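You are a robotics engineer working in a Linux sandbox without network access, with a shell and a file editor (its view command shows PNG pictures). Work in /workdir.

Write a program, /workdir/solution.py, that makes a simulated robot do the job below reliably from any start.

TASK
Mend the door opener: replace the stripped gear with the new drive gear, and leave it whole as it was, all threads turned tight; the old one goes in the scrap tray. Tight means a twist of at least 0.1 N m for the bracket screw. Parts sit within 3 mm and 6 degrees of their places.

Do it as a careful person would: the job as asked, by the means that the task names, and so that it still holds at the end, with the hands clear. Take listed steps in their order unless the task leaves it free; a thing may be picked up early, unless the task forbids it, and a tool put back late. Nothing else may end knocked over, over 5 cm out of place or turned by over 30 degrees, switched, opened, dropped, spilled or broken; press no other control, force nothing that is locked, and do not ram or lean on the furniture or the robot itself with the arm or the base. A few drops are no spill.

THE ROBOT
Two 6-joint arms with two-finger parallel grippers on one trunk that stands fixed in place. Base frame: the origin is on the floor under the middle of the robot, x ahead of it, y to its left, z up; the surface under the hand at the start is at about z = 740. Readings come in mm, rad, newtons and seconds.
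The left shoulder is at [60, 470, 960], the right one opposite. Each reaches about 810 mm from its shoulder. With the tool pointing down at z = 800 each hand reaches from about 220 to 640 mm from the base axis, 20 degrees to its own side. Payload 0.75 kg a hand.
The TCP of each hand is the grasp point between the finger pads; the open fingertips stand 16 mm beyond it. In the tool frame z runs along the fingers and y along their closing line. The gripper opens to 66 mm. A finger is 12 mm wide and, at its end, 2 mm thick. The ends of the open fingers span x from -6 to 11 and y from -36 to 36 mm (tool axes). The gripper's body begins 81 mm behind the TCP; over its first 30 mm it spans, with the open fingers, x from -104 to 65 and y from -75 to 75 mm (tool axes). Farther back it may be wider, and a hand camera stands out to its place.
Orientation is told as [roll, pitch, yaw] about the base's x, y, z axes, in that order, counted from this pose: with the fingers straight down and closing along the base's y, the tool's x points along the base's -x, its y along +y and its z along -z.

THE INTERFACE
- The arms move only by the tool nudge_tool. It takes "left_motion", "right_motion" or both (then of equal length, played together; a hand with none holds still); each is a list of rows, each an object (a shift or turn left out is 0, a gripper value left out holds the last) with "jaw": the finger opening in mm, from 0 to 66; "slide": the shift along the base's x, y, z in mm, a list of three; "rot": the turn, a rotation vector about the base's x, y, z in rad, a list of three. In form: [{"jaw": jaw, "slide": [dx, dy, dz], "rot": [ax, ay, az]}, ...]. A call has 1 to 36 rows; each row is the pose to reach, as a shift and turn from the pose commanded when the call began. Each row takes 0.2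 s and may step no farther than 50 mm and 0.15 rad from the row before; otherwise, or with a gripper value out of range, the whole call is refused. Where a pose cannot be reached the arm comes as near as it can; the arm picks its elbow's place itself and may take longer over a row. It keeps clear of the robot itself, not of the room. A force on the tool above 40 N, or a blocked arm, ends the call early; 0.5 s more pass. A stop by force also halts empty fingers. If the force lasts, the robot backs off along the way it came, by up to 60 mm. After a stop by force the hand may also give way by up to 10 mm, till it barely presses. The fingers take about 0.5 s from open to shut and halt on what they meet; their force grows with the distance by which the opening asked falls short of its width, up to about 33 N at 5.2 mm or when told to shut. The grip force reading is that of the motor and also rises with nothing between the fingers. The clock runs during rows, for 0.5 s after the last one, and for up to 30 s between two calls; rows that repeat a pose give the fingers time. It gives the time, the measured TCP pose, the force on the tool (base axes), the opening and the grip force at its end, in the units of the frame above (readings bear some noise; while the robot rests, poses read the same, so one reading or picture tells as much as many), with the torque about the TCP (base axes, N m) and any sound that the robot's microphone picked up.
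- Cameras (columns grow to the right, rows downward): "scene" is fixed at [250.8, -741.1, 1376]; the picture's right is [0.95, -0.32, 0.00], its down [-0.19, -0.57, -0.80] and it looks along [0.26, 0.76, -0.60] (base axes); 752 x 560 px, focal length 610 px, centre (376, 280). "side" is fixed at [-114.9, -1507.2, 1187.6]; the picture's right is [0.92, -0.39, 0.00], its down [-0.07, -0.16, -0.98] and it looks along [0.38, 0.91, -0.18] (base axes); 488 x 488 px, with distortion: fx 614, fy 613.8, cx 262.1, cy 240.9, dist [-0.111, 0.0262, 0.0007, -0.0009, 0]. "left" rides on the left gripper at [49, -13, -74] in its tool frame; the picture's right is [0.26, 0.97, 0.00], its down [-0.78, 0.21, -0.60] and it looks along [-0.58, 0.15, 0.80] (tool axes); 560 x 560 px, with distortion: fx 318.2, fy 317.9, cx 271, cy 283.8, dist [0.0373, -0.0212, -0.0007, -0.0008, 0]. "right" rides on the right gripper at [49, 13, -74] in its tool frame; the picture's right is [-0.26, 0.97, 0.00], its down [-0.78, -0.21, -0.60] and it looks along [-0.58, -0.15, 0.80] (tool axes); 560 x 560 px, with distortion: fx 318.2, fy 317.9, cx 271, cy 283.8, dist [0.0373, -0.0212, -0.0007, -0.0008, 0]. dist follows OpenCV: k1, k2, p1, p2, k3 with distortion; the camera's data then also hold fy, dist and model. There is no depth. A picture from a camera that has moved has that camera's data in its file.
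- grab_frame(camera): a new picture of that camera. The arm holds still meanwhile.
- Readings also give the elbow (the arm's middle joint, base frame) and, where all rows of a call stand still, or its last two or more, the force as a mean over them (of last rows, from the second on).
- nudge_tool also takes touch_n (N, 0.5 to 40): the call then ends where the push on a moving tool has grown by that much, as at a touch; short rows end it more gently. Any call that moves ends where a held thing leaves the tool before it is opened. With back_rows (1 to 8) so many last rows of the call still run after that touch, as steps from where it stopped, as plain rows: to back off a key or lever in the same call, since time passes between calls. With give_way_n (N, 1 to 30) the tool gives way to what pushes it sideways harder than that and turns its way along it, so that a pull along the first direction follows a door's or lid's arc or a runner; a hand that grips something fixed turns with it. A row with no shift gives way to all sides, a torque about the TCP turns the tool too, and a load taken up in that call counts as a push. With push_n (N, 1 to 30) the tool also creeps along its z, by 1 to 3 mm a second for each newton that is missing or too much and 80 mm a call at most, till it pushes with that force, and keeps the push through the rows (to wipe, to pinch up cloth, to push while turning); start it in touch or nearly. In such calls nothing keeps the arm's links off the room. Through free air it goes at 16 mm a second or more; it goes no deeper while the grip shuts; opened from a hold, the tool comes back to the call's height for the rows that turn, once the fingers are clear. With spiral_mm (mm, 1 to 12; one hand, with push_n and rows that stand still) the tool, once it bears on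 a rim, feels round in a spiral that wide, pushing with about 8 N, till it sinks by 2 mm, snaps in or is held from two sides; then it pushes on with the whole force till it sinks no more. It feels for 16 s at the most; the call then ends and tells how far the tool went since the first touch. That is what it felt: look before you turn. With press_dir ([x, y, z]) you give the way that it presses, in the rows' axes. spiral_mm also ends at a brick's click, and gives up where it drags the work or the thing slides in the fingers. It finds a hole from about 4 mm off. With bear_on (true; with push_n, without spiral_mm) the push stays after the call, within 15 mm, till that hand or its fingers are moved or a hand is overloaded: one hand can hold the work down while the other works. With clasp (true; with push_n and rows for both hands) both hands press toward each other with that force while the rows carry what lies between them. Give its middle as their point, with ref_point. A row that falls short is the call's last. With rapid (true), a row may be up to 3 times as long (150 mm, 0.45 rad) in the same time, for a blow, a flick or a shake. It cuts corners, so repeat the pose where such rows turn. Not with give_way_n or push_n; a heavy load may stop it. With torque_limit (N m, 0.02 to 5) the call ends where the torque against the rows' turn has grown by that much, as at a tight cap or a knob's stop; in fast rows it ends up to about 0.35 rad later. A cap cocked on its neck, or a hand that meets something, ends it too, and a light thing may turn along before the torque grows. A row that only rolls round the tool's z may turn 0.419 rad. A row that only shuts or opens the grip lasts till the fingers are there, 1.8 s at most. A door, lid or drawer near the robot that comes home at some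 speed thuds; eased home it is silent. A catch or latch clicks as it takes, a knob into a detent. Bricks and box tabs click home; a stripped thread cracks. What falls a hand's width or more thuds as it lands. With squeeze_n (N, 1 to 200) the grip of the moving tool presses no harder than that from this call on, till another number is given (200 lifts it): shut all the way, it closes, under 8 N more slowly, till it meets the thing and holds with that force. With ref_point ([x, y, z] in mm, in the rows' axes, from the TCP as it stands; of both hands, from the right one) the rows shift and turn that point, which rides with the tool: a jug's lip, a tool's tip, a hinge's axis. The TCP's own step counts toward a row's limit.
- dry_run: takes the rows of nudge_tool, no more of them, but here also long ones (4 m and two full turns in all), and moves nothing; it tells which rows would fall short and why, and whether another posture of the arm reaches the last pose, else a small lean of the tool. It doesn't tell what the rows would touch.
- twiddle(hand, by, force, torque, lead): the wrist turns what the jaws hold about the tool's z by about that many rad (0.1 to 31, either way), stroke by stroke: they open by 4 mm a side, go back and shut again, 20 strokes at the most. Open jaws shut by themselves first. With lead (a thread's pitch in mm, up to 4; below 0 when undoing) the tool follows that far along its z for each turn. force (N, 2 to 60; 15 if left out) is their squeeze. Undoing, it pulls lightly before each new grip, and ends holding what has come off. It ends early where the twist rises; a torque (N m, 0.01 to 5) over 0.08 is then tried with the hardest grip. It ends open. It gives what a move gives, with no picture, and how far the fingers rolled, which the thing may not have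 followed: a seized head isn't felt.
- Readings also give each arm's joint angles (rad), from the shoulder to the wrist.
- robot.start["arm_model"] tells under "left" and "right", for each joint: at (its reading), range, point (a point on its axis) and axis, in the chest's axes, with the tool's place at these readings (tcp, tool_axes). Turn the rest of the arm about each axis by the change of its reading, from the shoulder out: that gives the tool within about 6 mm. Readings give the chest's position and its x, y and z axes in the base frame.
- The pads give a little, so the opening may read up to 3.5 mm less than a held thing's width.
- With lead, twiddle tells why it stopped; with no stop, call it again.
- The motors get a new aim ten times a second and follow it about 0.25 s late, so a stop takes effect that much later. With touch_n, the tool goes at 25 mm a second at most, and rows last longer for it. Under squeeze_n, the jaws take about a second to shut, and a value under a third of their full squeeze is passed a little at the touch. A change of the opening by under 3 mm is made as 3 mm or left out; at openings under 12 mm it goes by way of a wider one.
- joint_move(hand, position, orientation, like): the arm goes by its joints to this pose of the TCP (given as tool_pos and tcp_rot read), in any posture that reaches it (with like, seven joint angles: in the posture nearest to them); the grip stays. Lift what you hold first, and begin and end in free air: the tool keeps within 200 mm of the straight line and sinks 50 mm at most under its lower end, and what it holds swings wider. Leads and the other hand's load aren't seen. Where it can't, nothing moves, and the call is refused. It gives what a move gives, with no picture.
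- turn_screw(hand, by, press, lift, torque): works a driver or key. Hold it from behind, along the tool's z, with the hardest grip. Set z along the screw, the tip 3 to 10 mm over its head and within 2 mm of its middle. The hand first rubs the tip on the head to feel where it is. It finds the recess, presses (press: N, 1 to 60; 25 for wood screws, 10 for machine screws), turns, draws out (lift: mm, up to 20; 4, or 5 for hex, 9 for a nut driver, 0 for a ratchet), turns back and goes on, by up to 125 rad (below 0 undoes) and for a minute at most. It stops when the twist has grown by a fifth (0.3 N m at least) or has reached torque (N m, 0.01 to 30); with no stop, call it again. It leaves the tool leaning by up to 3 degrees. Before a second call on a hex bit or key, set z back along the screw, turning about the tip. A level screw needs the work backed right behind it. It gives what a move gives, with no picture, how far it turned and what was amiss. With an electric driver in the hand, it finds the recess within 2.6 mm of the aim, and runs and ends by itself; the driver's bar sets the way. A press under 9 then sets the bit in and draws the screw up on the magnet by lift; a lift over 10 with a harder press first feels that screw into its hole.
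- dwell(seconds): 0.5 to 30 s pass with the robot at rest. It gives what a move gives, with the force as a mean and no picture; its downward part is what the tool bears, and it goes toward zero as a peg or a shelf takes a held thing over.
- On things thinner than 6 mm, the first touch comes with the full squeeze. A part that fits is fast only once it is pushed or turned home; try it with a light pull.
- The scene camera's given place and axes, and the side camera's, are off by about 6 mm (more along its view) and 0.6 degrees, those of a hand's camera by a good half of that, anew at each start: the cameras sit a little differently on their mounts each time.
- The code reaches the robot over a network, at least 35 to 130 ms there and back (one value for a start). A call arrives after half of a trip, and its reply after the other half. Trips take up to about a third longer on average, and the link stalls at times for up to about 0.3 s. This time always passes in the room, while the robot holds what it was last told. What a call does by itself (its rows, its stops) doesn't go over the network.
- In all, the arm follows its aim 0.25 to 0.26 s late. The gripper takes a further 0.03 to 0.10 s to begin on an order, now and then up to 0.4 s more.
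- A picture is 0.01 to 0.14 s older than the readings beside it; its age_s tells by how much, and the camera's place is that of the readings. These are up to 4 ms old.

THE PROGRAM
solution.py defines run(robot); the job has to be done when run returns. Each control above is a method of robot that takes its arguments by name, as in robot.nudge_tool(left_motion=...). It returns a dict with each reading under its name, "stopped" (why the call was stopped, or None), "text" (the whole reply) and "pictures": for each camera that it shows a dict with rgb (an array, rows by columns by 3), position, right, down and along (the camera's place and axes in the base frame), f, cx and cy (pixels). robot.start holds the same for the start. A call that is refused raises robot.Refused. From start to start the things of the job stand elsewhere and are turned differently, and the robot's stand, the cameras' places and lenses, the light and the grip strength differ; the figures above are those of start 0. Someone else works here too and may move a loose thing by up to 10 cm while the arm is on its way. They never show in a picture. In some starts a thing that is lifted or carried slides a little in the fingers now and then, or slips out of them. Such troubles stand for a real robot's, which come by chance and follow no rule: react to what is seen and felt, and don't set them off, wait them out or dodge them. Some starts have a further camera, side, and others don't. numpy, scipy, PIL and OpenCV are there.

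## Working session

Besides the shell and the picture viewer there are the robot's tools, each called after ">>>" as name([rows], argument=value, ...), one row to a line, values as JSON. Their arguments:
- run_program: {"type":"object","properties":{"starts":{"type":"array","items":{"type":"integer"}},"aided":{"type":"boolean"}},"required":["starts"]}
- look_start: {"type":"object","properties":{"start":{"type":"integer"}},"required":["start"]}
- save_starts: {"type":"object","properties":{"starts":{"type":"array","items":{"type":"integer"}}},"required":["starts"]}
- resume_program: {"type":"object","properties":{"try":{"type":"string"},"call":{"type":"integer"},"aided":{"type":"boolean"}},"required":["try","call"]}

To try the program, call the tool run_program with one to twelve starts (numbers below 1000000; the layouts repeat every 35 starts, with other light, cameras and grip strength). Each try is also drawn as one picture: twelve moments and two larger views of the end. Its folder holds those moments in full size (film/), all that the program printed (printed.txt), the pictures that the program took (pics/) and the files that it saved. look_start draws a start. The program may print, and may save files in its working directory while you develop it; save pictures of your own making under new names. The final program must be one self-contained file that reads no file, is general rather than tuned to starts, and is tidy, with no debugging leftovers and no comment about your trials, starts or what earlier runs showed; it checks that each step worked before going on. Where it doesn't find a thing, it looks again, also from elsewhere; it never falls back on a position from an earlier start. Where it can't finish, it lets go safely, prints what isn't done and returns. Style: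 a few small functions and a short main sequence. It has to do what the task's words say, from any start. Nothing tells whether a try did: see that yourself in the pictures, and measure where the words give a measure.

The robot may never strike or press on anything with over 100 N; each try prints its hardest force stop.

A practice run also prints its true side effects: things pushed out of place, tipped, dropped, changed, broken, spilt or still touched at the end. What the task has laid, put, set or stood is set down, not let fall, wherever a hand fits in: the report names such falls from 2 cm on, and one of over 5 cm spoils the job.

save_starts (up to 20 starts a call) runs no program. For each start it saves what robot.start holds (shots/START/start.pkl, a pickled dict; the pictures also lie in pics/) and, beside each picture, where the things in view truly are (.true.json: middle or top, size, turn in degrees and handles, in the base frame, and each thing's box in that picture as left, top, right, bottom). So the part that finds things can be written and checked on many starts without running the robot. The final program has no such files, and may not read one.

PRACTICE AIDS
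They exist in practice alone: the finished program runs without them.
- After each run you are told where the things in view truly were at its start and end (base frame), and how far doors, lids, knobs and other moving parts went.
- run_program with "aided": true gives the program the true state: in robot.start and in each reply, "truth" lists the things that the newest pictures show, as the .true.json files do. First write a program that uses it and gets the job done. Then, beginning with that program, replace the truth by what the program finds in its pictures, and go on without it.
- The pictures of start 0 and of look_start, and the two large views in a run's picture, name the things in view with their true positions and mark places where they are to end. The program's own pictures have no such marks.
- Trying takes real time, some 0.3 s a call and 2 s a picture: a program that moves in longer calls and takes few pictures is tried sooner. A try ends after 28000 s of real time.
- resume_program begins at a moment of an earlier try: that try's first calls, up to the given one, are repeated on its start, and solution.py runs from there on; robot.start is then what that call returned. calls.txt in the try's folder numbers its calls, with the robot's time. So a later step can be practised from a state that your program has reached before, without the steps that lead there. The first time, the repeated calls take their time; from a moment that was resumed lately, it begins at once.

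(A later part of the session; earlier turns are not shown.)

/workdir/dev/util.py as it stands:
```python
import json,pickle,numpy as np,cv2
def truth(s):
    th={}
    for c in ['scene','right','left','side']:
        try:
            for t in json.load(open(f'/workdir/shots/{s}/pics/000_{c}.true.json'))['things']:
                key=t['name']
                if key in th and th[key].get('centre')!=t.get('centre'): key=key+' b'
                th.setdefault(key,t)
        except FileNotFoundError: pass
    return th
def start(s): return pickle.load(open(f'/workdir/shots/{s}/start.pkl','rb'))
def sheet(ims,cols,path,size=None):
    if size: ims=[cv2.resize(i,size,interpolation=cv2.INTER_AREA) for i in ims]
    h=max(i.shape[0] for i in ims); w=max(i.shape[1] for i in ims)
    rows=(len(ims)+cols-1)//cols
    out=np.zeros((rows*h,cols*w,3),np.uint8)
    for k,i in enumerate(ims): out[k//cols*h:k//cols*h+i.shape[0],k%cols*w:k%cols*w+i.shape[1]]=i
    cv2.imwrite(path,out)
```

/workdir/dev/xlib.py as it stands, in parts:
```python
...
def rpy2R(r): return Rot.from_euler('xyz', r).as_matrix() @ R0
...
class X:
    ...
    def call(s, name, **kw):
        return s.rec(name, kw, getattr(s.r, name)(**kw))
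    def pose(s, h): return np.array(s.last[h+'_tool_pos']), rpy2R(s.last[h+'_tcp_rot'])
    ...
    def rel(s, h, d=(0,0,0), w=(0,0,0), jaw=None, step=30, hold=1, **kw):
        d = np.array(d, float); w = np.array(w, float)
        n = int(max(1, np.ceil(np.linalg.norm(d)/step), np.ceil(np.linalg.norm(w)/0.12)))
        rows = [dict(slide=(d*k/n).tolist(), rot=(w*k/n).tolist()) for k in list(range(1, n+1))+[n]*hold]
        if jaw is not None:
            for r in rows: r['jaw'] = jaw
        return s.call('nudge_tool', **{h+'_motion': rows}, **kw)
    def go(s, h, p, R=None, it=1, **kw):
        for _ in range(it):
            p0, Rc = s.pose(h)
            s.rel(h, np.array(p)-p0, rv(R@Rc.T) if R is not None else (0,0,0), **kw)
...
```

View /workdir/runs/003_start5/film.png

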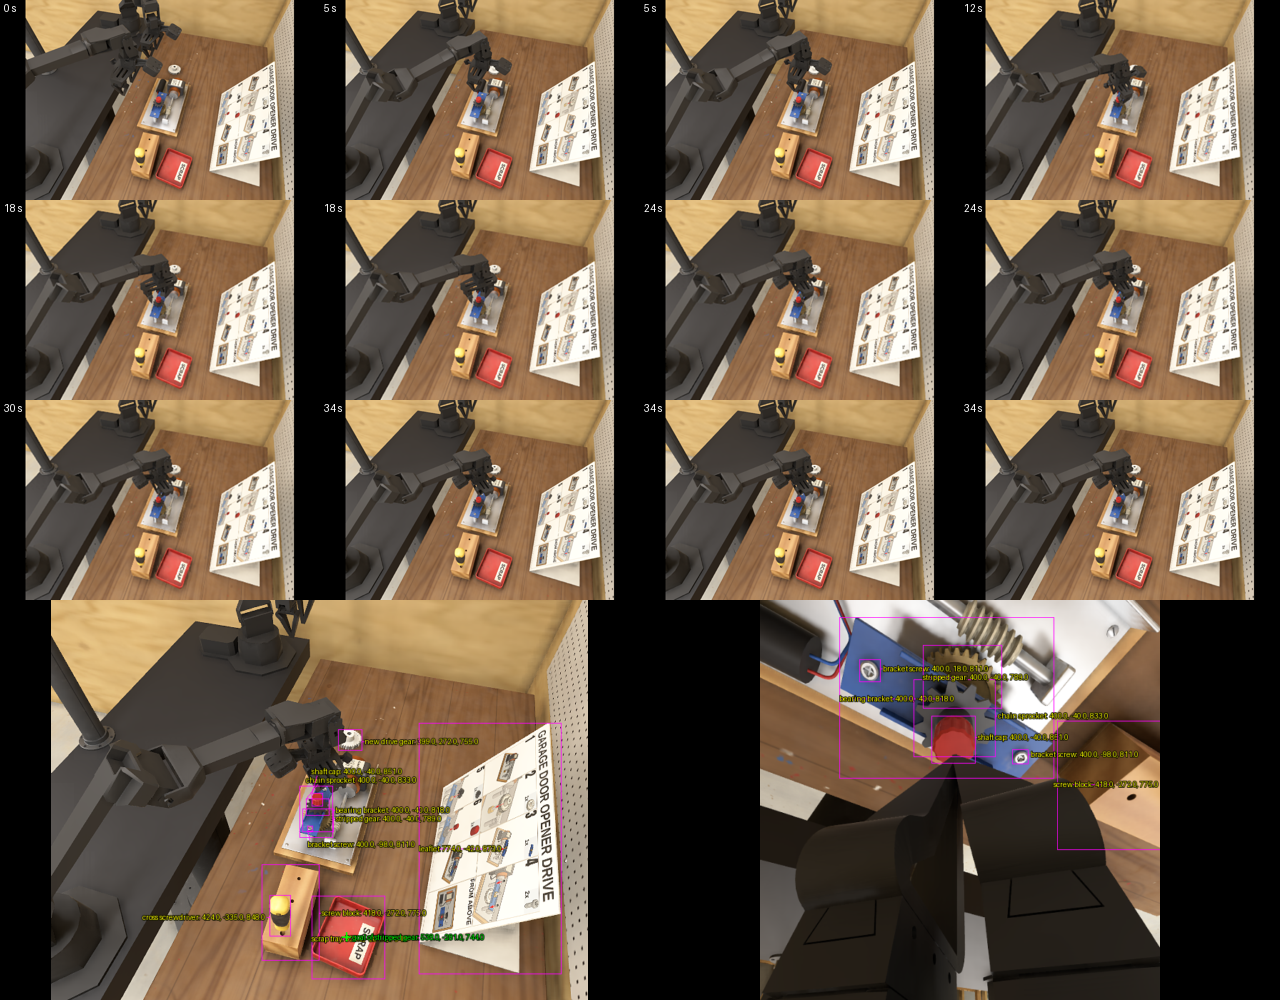

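```bash
cd /workdir/dev; python3 -c "
from util import *
p='/workdir/runs/003_start5/pics/'
sheet([cv2.imread(p+f'{i:03d}_right.png') for i in (3,8,11,15,18,22,32,35,37)],3,'a.png')
"
```

```text
(no output)
```

View /workdir/dev/a.png

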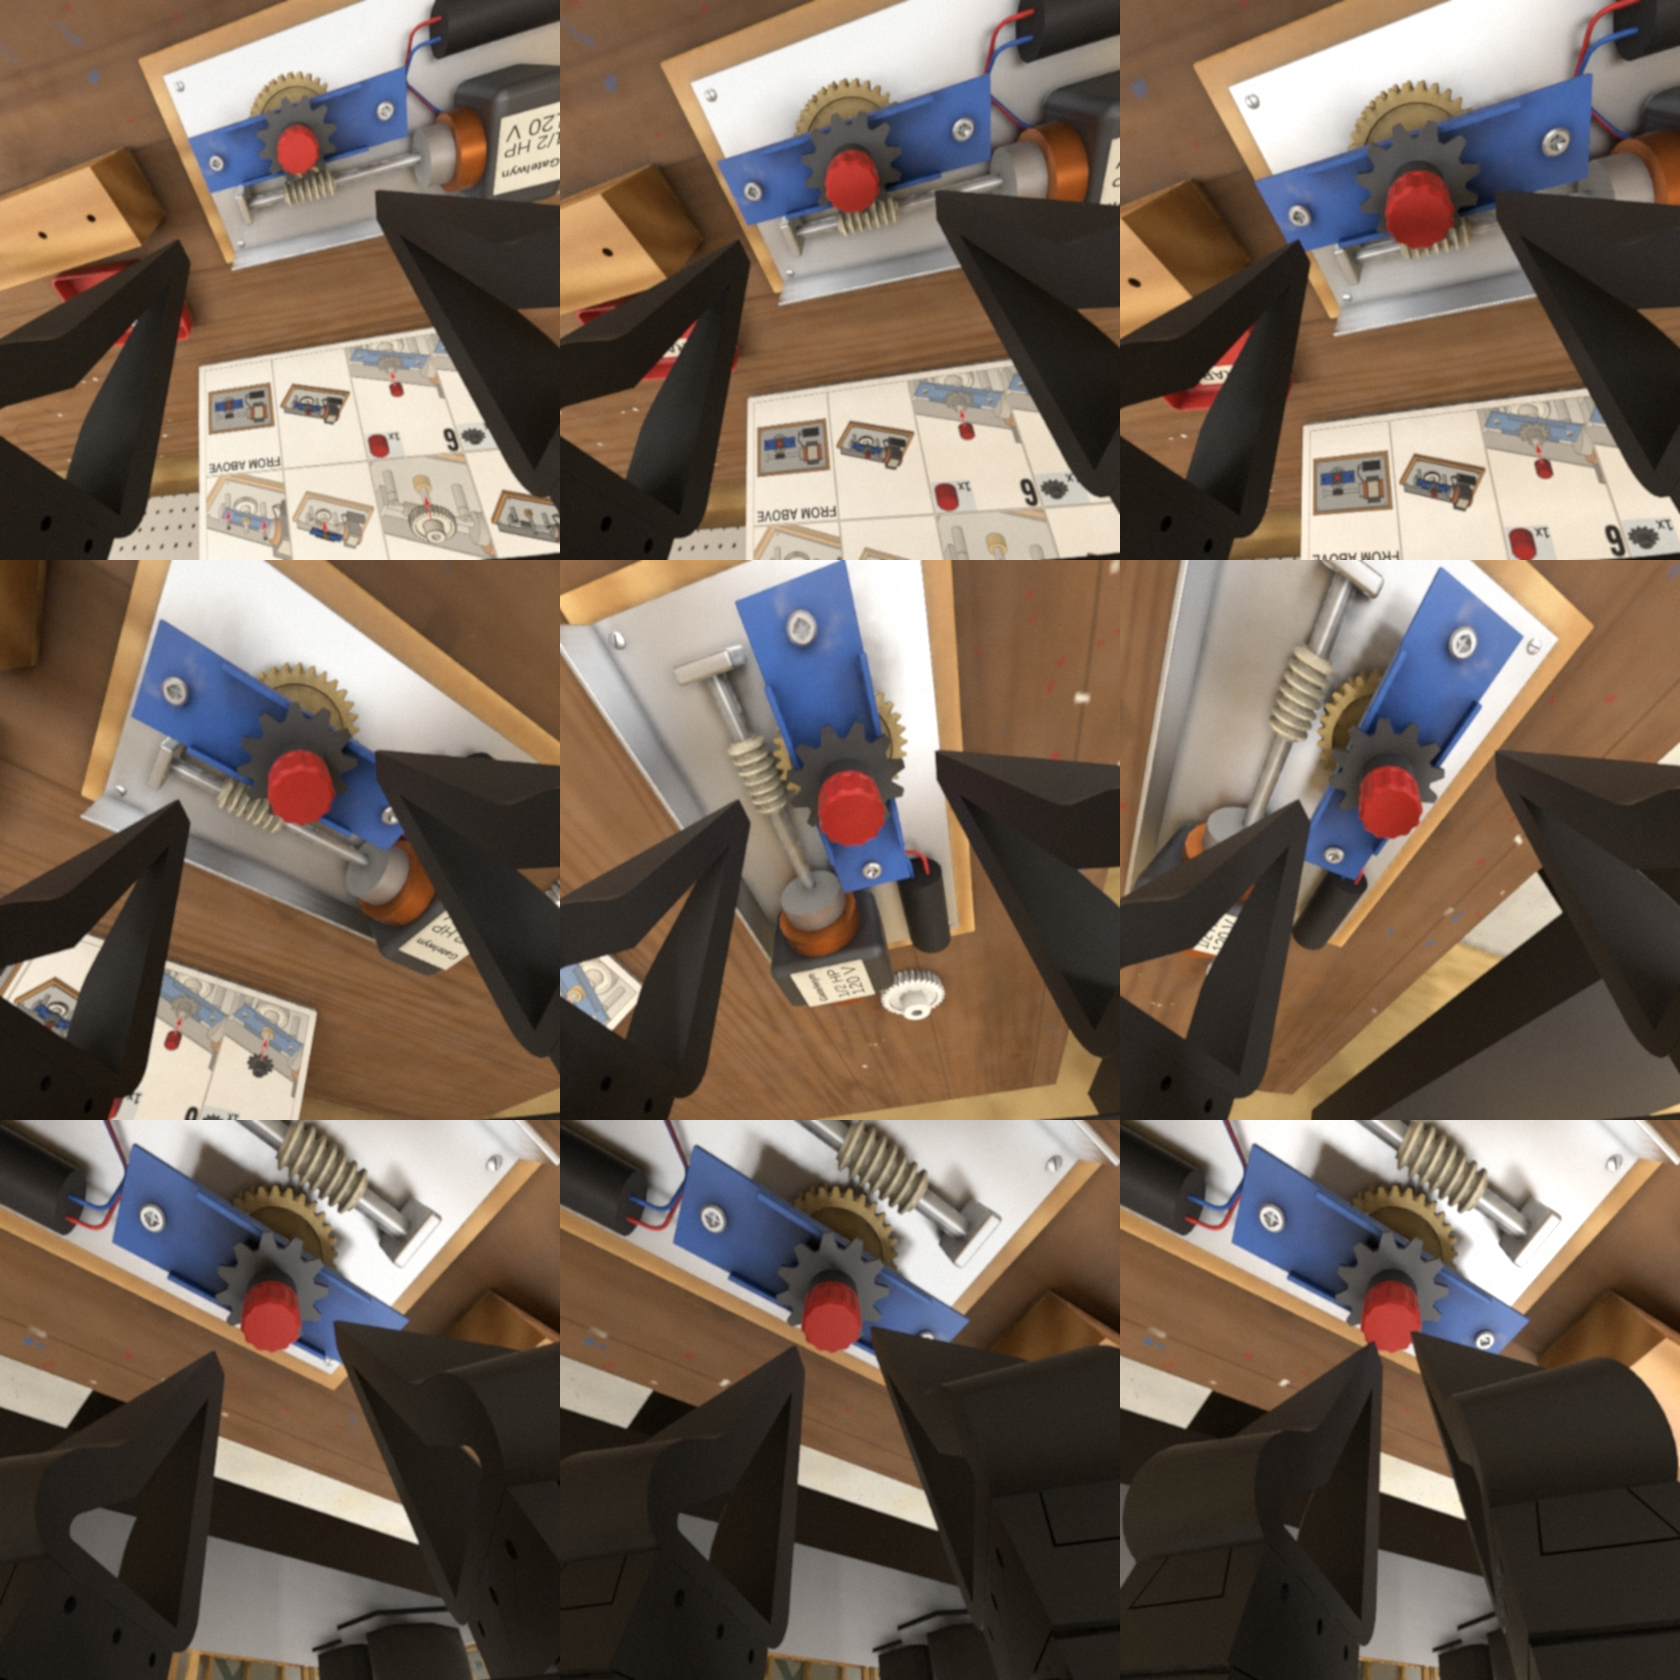

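```bash
cd /workdir/dev; cat > e2.py <<'E'
def main(x):
    c = np.array([400., -40, 900])
    x.go('left', [250, 300, 1050], rpy2R([0,0,0]))
    p0,_=x.pose('right')
    x.go('right', c, rpy2R([0,0,0])); 
    cmd=c.copy()
    def rep(tag):
        p,R=x.pose('right'); l=x.last
        print(tag,'t',l['clock'],'cmd',cmd-c,'err',p-cmd,'r',l['right_tcp_rot'],'F',l['right_ft_force'],'q',l['right_joint angles'])
    rep('arr')
    for i in range(3):
        x.call('dwell',seconds=1.0); rep('dwell')
    for i in range(3):
        x.rel('right'); rep('zero')
    for ax in range(3):
        for s in (1,1,1,1,1,-1,-1,-1,-1,-1,3,3,-3,-3,10,-10):
            d=np.zeros(3); d[ax]=s; cmd+=d
            x.rel('right',d); rep(f'ax{ax} {s}')
    for i in range(3):
        x.call('dwell',seconds=2.0); rep('dwell')
E
cat xlib.py e2.py > ../solution.py
```

```text
(no output)
```

>>> run_program(starts=[5])

```text
start 5: the program ran to its end; ended at 69 s after 59 calls; force stops 0; side effects: none; picture: runs/004_start5/film.png
truly, at the start (base frame, mm): new drive gear middle [399.0, 272.0, 755.0], turned -113.0 degrees; bearing bracket middle [400.0, -40.0, 818.0], turned -90.0 degrees; chain sprocket middle [400.0, -40.0, 833.0], turned -90.0 degrees; bracket screw middle [400.0, 18.0, 811.0], turned -90.0 degrees; bracket screw middle [400.0, -98.0, 811.0], turned -90.0 degrees; shaft cap middle [400.0, -40.0, 851.0], turned -90.0 degrees; stripped gear middle [400.0, -40.0, 789.0], turned -90.0 degrees; scrap tray inside top [538.0, -281.0, 744.0], turned -7.0 degrees; cross screwdriver middle [424.0, -335.0, 848.0], turned -105.0 degrees; screw block middle [418.0, -272.0, 775.0], turned -87.0 degrees; scrap tray middle [538.0, -281.0, 754.0], turned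 -97.0 degrees
truly, at the end (base frame, mm): new drive gear middle [399.0, 272.0, 755.0], turned -113.0 degrees; bearing bracket middle [400.0, -40.0, 818.0], turned -90.0 degrees; chain sprocket middle [400.0, -40.0, 833.0], turned -90.0 degrees; bracket screw middle [400.0, 18.0, 811.0], turned -90.0 degrees; bracket screw middle [400.0, -98.0, 811.0], turned -90.0 degrees; shaft cap middle [400.0, -40.0, 851.0], turned -90.0 degrees; stripped gear middle [400.0, -40.0, 789.0], turned -90.0 degrees; scrap tray inside top [538.0, -281.0, 744.0], turned -7.0 degrees; screw block middle [418.0, -272.0, 775.0], turned -87.0 degrees; cross screwdriver middle [424.0, -335.0, 848.0], turned -105.0 degrees; scrap tray middle [538.0, -281.0, 754.0], turned -97.0 degrees; leaflet middle [774.0, -42.0, 873.0], turned -91.0 degrees
8, 0.0] F [0.8, 0.9, -3.1] q [0.901, 0.773, 0.0, 0.955, 0.003, 1.438, 0.899]
ax2 1 t 48.1 cmd [0. 0. 3.] err [ -2.4  -3.2 -14.6] r [-0.015, 0.016, 0.0] F [0.0, -0.2, -2.6] q [0.901, 0.773, 0.0, 0.948, 0.003, 1.443, 0.899]
ax2 1 t 49.1 cmd [0. 0. 4.] err [ -2.5  -3.3 -15.2] r [-0.017, 0.016, 0.0] F [0.5, 1.4, -2.7] q [0.901, 0.773, 0.0, 0.948, 0.003, 1.445, 0.899]
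ax2 1 t 50.1 cmd [0. 0. 5.] err [ -2.7  -3.2 -14.4] r [-0.017, 0.016, 0.0] F [-0.5, 0.5, -2.7] q [0.901, 0.771, 0.0, 0.942, 0.003, 1.45, 0.899]
ax2 -1 t 51.1 cmd [0. 0. 4.] err [ -2.6  -3.1 -13. ] r [-0.015, 0.016, 0.0] F [-0.1, 0.4, -3.4] q [0.901, 0.771, 0.0, 0.942, 0.003, 1.45, 0.899]
ax2 -1 t 52.1 cmd [0. 0. 3.] err [ -2.6  -2.9 -11.8] r [-0.015, 0.016, 0.0] F [3.5, 4.7, -0.5] q [0.901, 0.771, 0.0, 0.942, 0.003, 1.45, 0.899]
ax2 -1 t 53.2 cmd [0. 0. 2.] err [ -2.1  -2.4 -10.5] r [-0.012, 0.012, 0.0] F [5.5, 7.2, -0.5] q [0.901, 0.771, 0.0, 0.942, 0.003, 1.447, 0.899]
ax2 -1 t 54.2 cmd [0. 0. 1.] err [-1.9 -2.2 -9.4] r [-0.01, 0.012, 0.0] F [5.5, 5.4, 0.3] q [0.901, 0.771, 0.0, 0.942, 0.003, 1.445, 0.899]
ax2 -1 t 55.2 cmd [0. 0. 0.] err [-1.7 -2.  -8.3] r [-0.01, 0.01, 0.0] F [4.1, 4.0, -0.6] q [0.901, 0.77, 0.0, 0.942, 0.003, 1.443, 0.899]
ax2 3 t 56.2 cmd [0. 0. 3.] err [ -1.7  -2.  -11.2] r [-0.01, 0.01, 0.0] F [4.0, 4.7, -1.4] q [0.901, 0.77, 0.0, 0.942, 0.003, 1.443, 0.899]
ax2 3 t 57.2 cmd [0. 0. 6.] err [ -2.3  -2.8 -14. ] r [-0.014, 0.014, 0.0] F [-0.1, -0.5, -2.9] q [0.901, 0.77, 0.0, 0.942, 0.003, 1.45, 0.899]
ax2 -3 t 58.2 cmd [0. 0. 3.] err [ -2.2  -2.7 -10.6] r [-0.014, 0.014, 0.0] F [3.6, 4.2, -0.3] q [0.901, 0.77, 0.0, 0.942, 0.003, 1.45, 0.899]
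ax2 -3 t 59.3 cmd [0. 0. 0.] err [-1.7 -2.  -8.9] r [-0.009, 0.01, 0.0] F [6.1, 7.4, 0.3] q [0.901, 0.77, 0.0, 0.946, 0.003, 1.44, 0.899]
ax2 10 t 60.3 cmd [ 0.  0. 10.] err [ -2.4  -2.9 -14.8] r [-0.016, 0.016, 0.0] F [0.0, -0.4, -3.5] q [0.901, 0.768, 0.0, 0.935, 0.003, 1.461, 0.899]
ax2 -10 t 61.3 cmd [0. 0. 0.] err [-1.3 -1.5 -7.9] r [-0.007, 0.009, 0.0] F [5.5, 6.0, 0.5] q [0.901, 0.768, 0.0, 0.946, 0.003, 1.438, 0.899]
dwell t 63.9 cmd [0. 0. 0.] err [-1.4 -1.6 -8. ] r [-0.007, 0.009, 0.0] F [4.7, 6.5, 0.7] q [0.901, 0.768, 0.0, 0.946, 0.003, 1.438, 0.899]
dwell t 66.5 cmd [0. 0. 0.] err [-1.5 -1.7 -8. ] r [-0.007, 0.009, 0.0] F [4.4, 4.8, 0.7] q [0.901, 0.768, 0.0, 0.948, 0.003, 1.438, 0.899]
dwell t 69.1 cmd [0. 0. 0.] err [-1.5 -1.7 -7.9] r [-0.007, 0.009, 0.0] F [2.8, 4.3, 0.6] q [0.901, 0.766, 0.0, 0.948, 0.003, 1.436, 0.899]
```

```bash
cd /workdir; cat $(ls -d runs/* | tail -1)/printed.txt
```

```text
arr t 4.6 cmd [0. 0. 0.] err [-0.6 -3.4  0.1] r [-0.002, 0.002, 0.002] F [-3.7, -5.4, -0.6] q [0.899, 0.75, 0.0, 0.949, 0.0, 1.445, 0.895]
dwell t 6.2 cmd [0. 0. 0.] err [-0.5 -3.2  0. ] r [-0.002, 0.002, 0.002] F [-3.4, -5.0, 0.6] q [0.899, 0.75, 0.0, 0.949, 0.002, 1.443, 0.895]
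dwell t 7.8 cmd [0. 0. 0.] err [-0.5 -3.  -0.1] r [-0.002, 0.002, 0.002] F [-3.6, -4.7, 1.3] q [0.899, 0.752, 0.0, 0.948, 0.002, 1.443, 0.895]
dwell t 9.4 cmd [0. 0. 0.] err [-0.4 -2.9 -0.2] r [0.0, 0.002, 0.002] F [-2.8, -4.9, 1.2] q [0.899, 0.752, 0.0, 0.948, 0.002, 1.443, 0.895]
zero t 10.5 cmd [0. 0. 0.] err [-0.7 -2.8  0.2] r [0.0, 0.002, 0.002] F [-2.4, -3.2, 0.4] q [0.899, 0.752, 0.0, 0.948, 0.002, 1.443, 0.895]
zero t 11.5 cmd [0. 0. 0.] err [-0.7 -2.8  0.1] r [0.0, 0.002, 0.002] F [-2.9, -2.2, 0.7] q [0.899, 0.752, 0.0, 0.948, 0.002, 1.443, 0.895]
zero t 12.5 cmd [0. 0. 0.] err [-0.7 -2.7  0. ] r [0.0, 0.002, 0.002] F [-2.7, -2.9, 1.5] q [0.899, 0.752, 0.0, 0.948, 0.002, 1.443, 0.895]
ax0 1 t 13.6 cmd [1. 0. 0.] err [-1.7 -2.6  0. ] r [0.0, 0.002, 0.002] F [-7.3, -5.9, -1.2] q [0.899, 0.752, 0.0, 0.948, 0.002, 1.443, 0.895]
ax0 1 t 14.6 cmd [2. 0. 0.] err [-1.6 -1.5 -0.4] r [0.003, 0.0, 0.002] F [-7.3, -8.2, -1.3] q [0.899, 0.757, 0.0, 0.941, 0.002, 1.443, 0.895]
ax0 1 t 15.6 cmd [3. 0. 0.] err [-2.5 -1.4 -0.4] r [0.003, 0.0, 0.002] F [-6.7, -7.6, -1.1] q [0.899, 0.757, 0.0, 0.939, 0.002, 1.443, 0.895]
ax0 1 t 16.6 cmd [4. 0. 0.] err [-2.7 -0.6  0.8] r [0.003, -0.002, 0.002] F [-6.6, -8.6, -0.4] q [0.899, 0.763, 0.0, 0.929, 0.002, 1.45, 0.895]
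ax0 1 t 17.6 cmd [5. 0. 0.] err [-3.1 -1.   0.5] r [0.003, 0.0, 0.002] F [-5.2, -6.0, 0.6] q [0.897, 0.763, 0.0, 0.927, 0.002, 1.45, 0.895]
ax0 -1 t 18.6 cmd [4. 0. 0.] err [-2.1 -1.   0.5] r [0.003, 0.0, 0.002] F [-2.7, -5.0, 0.9] q [0.897, 0.763, 0.0, 0.927, 0.002, 1.45, 0.895]
ax0 -1 t 19.6 cmd [3. 0. 0.] err [-1.  -0.9  0.3] r [0.003, 0.0, 0.002] F [1.9, 3.3, 1.8] q [0.897, 0.763, 0.0, 0.927, 0.002, 1.449, 0.895]
ax0 -1 t 20.7 cmd [2. 0. 0.] err [ 0.  -0.9  0.1] r [0.003, 0.0, 0.002] F [-1.2, -1.9, 1.0] q [0.897, 0.763, 0.0, 0.927, 0.002, 1.449, 0.895]
ax0 -1 t 21.7 cmd [1. 0. 0.] err [ 0.2 -1.7 -2.5] r [-0.002, 0.004, 0.002] F [2.9, 4.5, 1.1] q [0.897, 0.764, 0.0, 0.934, 0.002, 1.447, 0.895]
ax0 -1 t 22.7 cmd [0. 0. 0.] err [ 0.1 -2.4 -4.7] r [-0.003, 0.005, 0.002] F [3.8, 4.9, 0.3] q [0.899, 0.764, 0.0, 0.942, 0.002, 1.442, 0.895]
ax0 3 t 23.7 cmd [3. 0. 0.] err [-2.7 -2.2 -4.3] r [-0.003, 0.004, 0.002] F [-5.7, -5.8, -1.6] q [0.899, 0.763, 0.0, 0.941, 0.002, 1.442, 0.895]
ax0 3 t 24.7 cmd [6. 0. 0.] err [-2.9 -1.9 -0.1] r [0.004, 0.0, 0.002] F [-6.2, -8.2, -1.3] q [0.894, 0.763, 0.0, 0.929, 0.002, 1.449, 0.892]
ax0 -3 t 25.8 cmd [3. 0. 0.] err [-0.4 -2.6 -2.3] r [-0.002, 0.004, 0.002] F [3.6, 3.9, 1.7] q [0.894, 0.764, 0.0, 0.932, 0.002, 1.449, 0.892]
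ax0 -3 t 26.8 cmd [0. 0. 0.] err [-0.4 -2.4 -5.4] r [-0.005, 0.007, 0.002] F [5.3, 5.0, 1.2] q [0.899, 0.764, 0.0, 0.942, 0.002, 1.443, 0.895]
ax0 10 t 27.8 cmd [10.  0.  0.] err [-2.7 -0.8  0.5] r [0.004, 0.0, 0.0] F [-7.3, -8.7, -1.7] q [0.89, 0.778, 0.0, 0.897, 0.002, 1.463, 0.888]
ax0 -10 t 28.8 cmd [0. 0. 0.] err [ -2.   -3.4 -13.7] r [-0.018, 0.016, 0.003] F [9.9, 11.3, -0.7] q [0.901, 0.777, 0.0, 0.949, 0.002, 1.44, 0.895]
ax1 1 t 29.8 cmd [0. 1. 0.] err [ -2.5  -4.  -13.5] r [-0.018, 0.016, 0.002] F [2.6, 3.1, -2.1] q [0.901, 0.777, 0.0, 0.949, 0.002, 1.44, 0.899]
ax1 1 t 30.8 cmd [0. 2. 0.] err [ -1.3  -3.5 -10.2] r [-0.012, 0.012, 0.002] F [-1.0, -1.8, -2.3] q [0.901, 0.775, 0.0, 0.941, 0.002, 1.443, 0.899]
ax1 1 t 31.9 cmd [0. 3. 0.] err [-0.6 -2.9 -6.1] r [-0.007, 0.007, 0.002] F [-4.2, -4.4, -1.7] q [0.902, 0.775, 0.0, 0.927, 0.002, 1.45, 0.901]
ax1 1 t 32.9 cmd [0. 4. 0.] err [-1.7 -3.  -5.9] r [-0.005, 0.007, 0.002] F [-2.8, -4.6, -1.2] q [0.904, 0.775, 0.0, 0.927, 0.002, 1.45, 0.902]
ax1 1 t 33.9 cmd [0. 5. 0.] err [-1.1 -2.1 -3.3] r [-0.002, 0.003, 0.002] F [-5.5, -7.3, -0.5] q [0.906, 0.775, 0.0, 0.918, 0.002, 1.454, 0.902]
ax1 -1 t 34.9 cmd [0. 4. 0.] err [-1.1 -1.1 -3.3] r [-0.002, 0.003, 0.002] F [-0.1, -0.3, 0.3] q [0.906, 0.775, 0.0, 0.916, 0.002, 1.454, 0.902]
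ax1 -1 t 35.9 cmd [0. 3. 0.] err [-1.4 -0.7 -4. ] r [-0.003, 0.005, 0.002] F [2.3, 2.7, 0.6] q [0.906, 0.775, 0.0, 0.92, 0.002, 1.454, 0.902]
ax1 -1 t 36.9 cmd [0. 2. 0.] err [-2.3 -0.9 -6.6] r [-0.007, 0.009, 0.002] F [5.3, 8.0, 0.2] q [0.906, 0.775, 0.0, 0.929, 0.002, 1.45, 0.902]
ax1 -1 t 37.9 cmd [0. 1. 0.] err [-3.1 -1.1 -9.3] r [-0.011, 0.01, 0.002] F [6.5, 8.4, 0.0] q [0.906, 0.775, 0.0, 0.937, 0.002, 1.445, 0.902]
ax1 -1 t 39.0 cmd [0. 0. 0.] err [ -2.4  -0.6 -10.6] r [-0.011, 0.01, 0.002] F [6.4, 9.5, 0.6] q [0.904, 0.775, 0.0, 0.942, 0.003, 1.442, 0.901]
ax1 3 t 40.0 cmd [0. 3. 0.] err [-1.9 -2.7 -8.3] r [-0.007, 0.009, 0.001] F [-3.5, -4.2, -2.5] q [0.904, 0.773, 0.0, 0.935, 0.003, 1.443, 0.901]
ax1 3 t 41.0 cmd [0. 6. 0.] err [-0.4 -3.  -1.4] r [0.002, 0.002, 0.002] F [-5.7, -8.6, -1.3] q [0.904, 0.773, 0.0, 0.915, 0.003, 1.454, 0.902]
ax1 -3 t 42.0 cmd [0. 3. 0.] err [-1.2 -1.2 -3.9] r [-0.003, 0.005, 0.001] F [3.8, 4.8, 1.2] q [0.904, 0.773, 0.0, 0.922, 0.003, 1.452, 0.902]
ax1 -3 t 43.0 cmd [0. 0. 0.] err [-2.6 -0.2 -8.7] r [-0.01, 0.01, 0.002] F [6.6, 8.5, 0.0] q [0.904, 0.775, 0.0, 0.937, 0.003, 1.447, 0.902]
ax1 10 t 44.0 cmd [ 0. 10.  0.] err [-1.7 -3.8 -0.5] r [0.004, 0.0, 0.002] F [-8.5, -8.8, -1.8] q [0.909, 0.778, 0.0, 0.901, 0.003, 1.459, 0.906]
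ax1 -10 t 45.0 cmd [0. 0. 0.] err [ -2.8  -3.2 -14.6] r [-0.017, 0.016, 0.0] F [8.5, 11.0, -0.8] q [0.901, 0.775, 0.0, 0.955, 0.003, 1.435, 0.901]
ax2 1 t 46.0 cmd [0. 0. 1.] err [ -2.8  -3.3 -15.4] r [-0.017, 0.016, 0.0] F [5.4, 6.7, -1.1] q [0.901, 0.775, 0.0, 0.955, 0.003, 1.435, 0.901]
ax2 1 t 47.1 cmd [0. 0. 2.] err [ -3.1  -3.5 -15.5] r [-0.017, 0.018, 0.0] F [0.8, 0.9, -3.1] q [0.901, 0.773, 0.0, 0.955, 0.003, 1.438, 0.899]
ax2 1 t 48.1 cmd [0. 0. 3.] err [ -2.4  -3.2 -14.6] r [-0.015, 0.016, 0.0] F [0.0, -0.2, -2.6] q [0.901, 0.773, 0.0, 0.948, 0.003, 1.443, 0.899]
ax2 1 t 49.1 cmd [0. 0. 4.] err [ -2.5  -3.3 -15.2] r [-0.017, 0.016, 0.0] F [0.5, 1.4, -2.7] q [0.901, 0.773, 0.0, 0.948, 0.003, 1.445, 0.899]
ax2 1 t 50.1 cmd [0. 0. 5.] err [ -2.7  -3.2 -14.4] r [-0.017, 0.016, 0.0] F [-0.5, 0.5, -2.7] q [0.901, 0.771, 0.0, 0.942, 0.003, 1.45, 0.899]
ax2 -1 t 51.1 cmd [0. 0. 4.] err [ -2.6  -3.1 -13. ] r [-0.015, 0.016, 0.0] F [-0.1, 0.4, -3.4] q [0.901, 0.771, 0.0, 0.942, 0.003, 1.45, 0.899]
ax2 -1 t 52.1 cmd [0. 0. 3.] err [ -2.6  -2.9 -11.8] r [-0.015, 0.016, 0.0] F [3.5, 4.7, -0.5] q [0.901, 0.771, 0.0, 0.942, 0.003, 1.45, 0.899]
ax2 -1 t 53.2 cmd [0. 0. 2.] err [ -2.1  -2.4 -10.5] r [-0.012, 0.012, 0.0] F [5.5, 7.2, -0.5] q [0.901, 0.771, 0.0, 0.942, 0.003, 1.447, 0.899]
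ax2 -1 t 54.2 cmd [0. 0. 1.] err [-1.9 -2.2 -9.4] r [-0.01, 0.012, 0.0] F [5.5, 5.4, 0.3] q [0.901, 0.771, 0.0, 0.942, 0.003, 1.445, 0.899]
ax2 -1 t 55.2 cmd [0. 0. 0.] err [-1.7 -2.  -8.3] r [-0.01, 0.01, 0.0] F [4.1, 4.0, -0.6] q [0.901, 0.77, 0.0, 0.942, 0.003, 1.443, 0.899]
ax2 3 t 56.2 cmd [0. 0. 3.] err [ -1.7  -2.  -11.2] r [-0.01, 0.01, 0.0] F [4.0, 4.7, -1.4] q [0.901, 0.77, 0.0, 0.942, 0.003, 1.443, 0.899]
ax2 3 t 57.2 cmd [0. 0. 6.] err [ -2.3  -2.8 -14. ] r [-0.014, 0.014, 0.0] F [-0.1, -0.5, -2.9] q [0.901, 0.77, 0.0, 0.942, 0.003, 1.45, 0.899]
ax2 -3 t 58.2 cmd [0. 0. 3.] err [ -2.2  -2.7 -10.6] r [-0.014, 0.014, 0.0] F [3.6, 4.2, -0.3] q [0.901, 0.77, 0.0, 0.942, 0.003, 1.45, 0.899]
ax2 -3 t 59.3 cmd [0. 0. 0.] err [-1.7 -2.  -8.9] r [-0.009, 0.01, 0.0] F [6.1, 7.4, 0.3] q [0.901, 0.77, 0.0, 0.946, 0.003, 1.44, 0.899]
ax2 10 t 60.3 cmd [ 0.  0. 10.] err [ -2.4  -2.9 -14.8] r [-0.016, 0.016, 0.0] F [0.0, -0.4, -3.5] q [0.901, 0.768, 0.0, 0.935, 0.003, 1.461, 0.899]
ax2 -10 t 61.3 cmd [0. 0. 0.] err [-1.3 -1.5 -7.9] r [-0.007, 0.009, 0.0] F [5.5, 6.0, 0.5] q [0.901, 0.768, 0.0, 0.946, 0.003, 1.438, 0.899]
dwell t 63.9 cmd [0. 0. 0.] err [-1.4 -1.6 -8. ] r [-0.007, 0.009, 0.0] F [4.7, 6.5, 0.7] q [0.901, 0.768, 0.0, 0.946, 0.003, 1.438, 0.899]
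dwell t 66.5 cmd [0. 0. 0.] err [-1.5 -1.7 -8. ] r [-0.007, 0.009, 0.0] F [4.4, 4.8, 0.7] q [0.901, 0.768, 0.0, 0.948, 0.003, 1.438, 0.899]
dwell t 69.1 cmd [0. 0. 0.] err [-1.5 -1.7 -7.9] r [-0.007, 0.009, 0.0] F [2.8, 4.3, 0.6] q [0.901, 0.766, 0.0, 0.948, 0.003, 1.436, 0.899]
```

```bash
cd /workdir/dev; python3 -c "
from util import *
p='/workdir/runs/003_start5/pics/'
def z(i,x0,y0,w,h,f): return cv2.resize(cv2.imread(p+f'{i:03d}_right.png')[y0:y0+h,x0:x0+w],None,fx=f,fy=f,interpolation=cv2.INTER_CUBIC)
sheet([z(18,100,0,320,340,2.5),z(11,120,40,380,260,2.2),z(37,100,0,340,260,2.4),z(22,100,0,400,340,2.1)],2,'a.png')
"
```

```text
(no output)
```

View /workdir/dev/a.png

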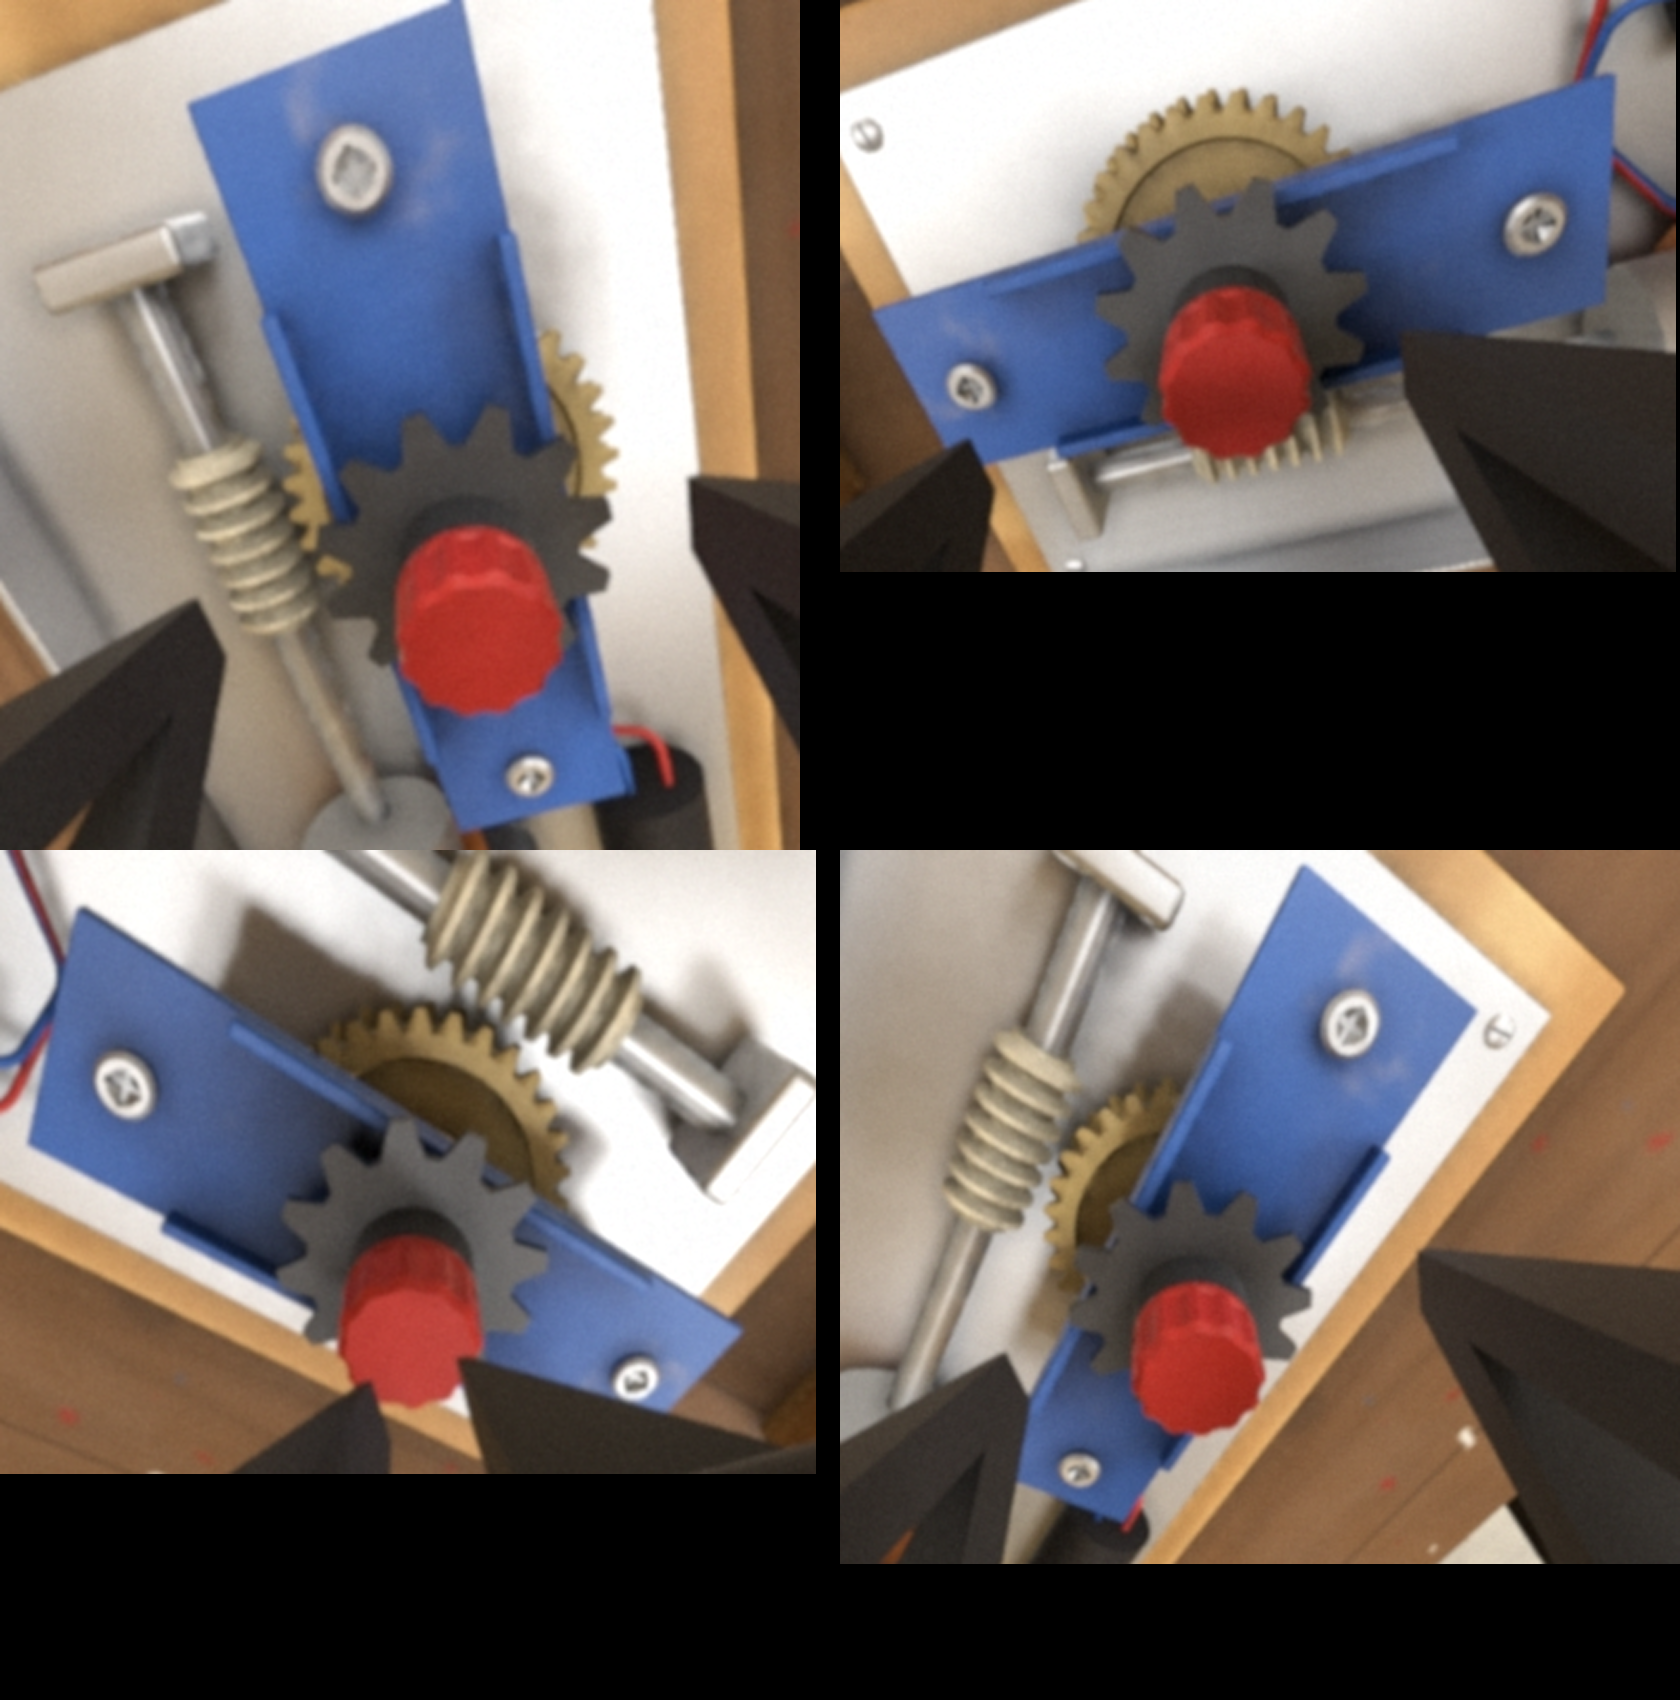

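```bash
cd /workdir/dev; cat > ba0.py <<'E'
from util import *
from scipy.optimize import least_squares
from scipy.spatial.transform import Rotation as Rot
np.set_printoptions(precision=2,suppress=True,linewidth=200)
p='/workdir/runs/003_start5/pics/'
obs={3:dict(mm=(187,135),mp=(406,68),pp=(408,138),pm=(206,192),sR=(216,163),sL=(385,111),cap=(297,153),wA=(139,61),pA=(163,77),sA=(180,88),sB=(238,249),wall=(233,270)),
8:dict(mm=(157,159),mp=(430,74),pp=(431,165),pm=(177,226),sR=(193,191),sL=(403,129),cap=(292,186),wA=(100,63),pA=(131,82),sA=(151,95),sB=(230,272),wall=(219,305)),
11:dict(mm=(135,180),mp=(472,74),pp=(469,177),sR=(179,215),sL=(435,142),cap=(299,218),wA=(73,63),pA=(109,87),sA=(132,101),sB=(227,297),wall=(214,335)),
15:dict(mm=(161,60),pm=(131,156),sR=(175,131),cap=(300,234),sB=(120,230),wall=(80,257)),
18:dict(pm=(176,41),mm=(284,0),pp=(285,333),sR=(241,67),sL=(312,310),cap=(292,251),sB=(57,80)),
22:dict(pm=(320,7),mm=(403,76),sR=(342,82),sL=(213,296),cap=(271,250),wA=(473,66),pA=(438,78),sA=(413,86)),
37:dict(pp=(133,24),mp=(112,121),pm=(409,201),sL=(152,98),sR=(365,220),sB=(493,43))}
known=dict(mm=(-20,-72,815),mp=(-20,72,815),pp=(20,72,815),pm=(20,-72,815),sR=(0,-58,819.5),sL=(0,58,819.5),cap=(0,0,859))
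free=dict(wA=(-70,-110,758),pA=(-60,-100,760),sA=(-50,-90,760),sB=(80,-90,760),wall=(90,-100,790))
cams={i:json.load(open(p+f'{i:03d}_right.json')) for i in obs}
def proj(c,R,t,P):
    q=(P-t)@R; x=q[...,0]/q[...,2]; y=q[...,1]/q[...,2]; k1,k2,p1,p2,_=c['dist']; r=x*x+y*y; s=1+k1*r+k2*r*r
    return np.stack([c['f']*(x*s+2*p1*x*y+p2*(r+2*x*x))+c['cx'],c['fy']*(y*s+p1*(r+2*y*y)+2*p2*x*y)+c['cy']],-1)
ids=list(obs)
def res(v):
    pts=dict(known); pts.update({k:v[6*len(ids)+3*j:][:3] for j,k in enumerate(free)})
    r=[]
    for n,i in enumerate(ids):
        c=cams[i]; R=Rot.from_rotvec(v[6*n:6*n+3]).as_matrix()@np.array([c['right'],c['down'],c['along']]).T; t=np.array(c['position'])-[400,-40,0]+v[6*n+3:6*n+6]
        for k,u in obs[i].items(): r+=list(proj(c,R,t,np.array(pts[k],float))-u)
    return np.array(r)
v=np.r_[np.zeros(6*len(ids)),np.ravel(list(free.values()))]
o=least_squares(res,v,loss='soft_l1'); v=o.x
print(np.std(o.fun))
for n,i in enumerate(ids): print(i,np.degrees(v[6*n:6*n+3]),v[6*n+3:6*n+6])
for j,k in enumerate(free): print(k,v[6*len(ids)+3*j:][:3])
E
python3 ba0.py
```

```text
1.2791050598488607
3 [-2.23  3.93 -0.98] [12.12 -4.91  9.05]
8 [-2.11  2.78 -1.4 ] [ 6.79 -5.    9.29]
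11 [-2.04  2.55 -1.54] [ 5.49 -5.13  8.91]
15 [-2.59  3.4  -1.64] [ 7.6  -4.85 11.99]
18 [-4.04  3.38 -1.88] [ 9.79 -1.92 13.39]
22 [-3.32  0.81 -1.59] [ 5.46 -2.95 10.13]
37 [ 0.11 -0.25 -1.89] [ 2.46 -9.94  7.78]
wA [ -75.77 -108.03  749.01]
pA [-60.37 -92.51 753.73]
sA [-50.31 -82.34 755.76]
sB [ 99.13 -84.13 747.62]
wall [104.08 -89.41 787.72]
```

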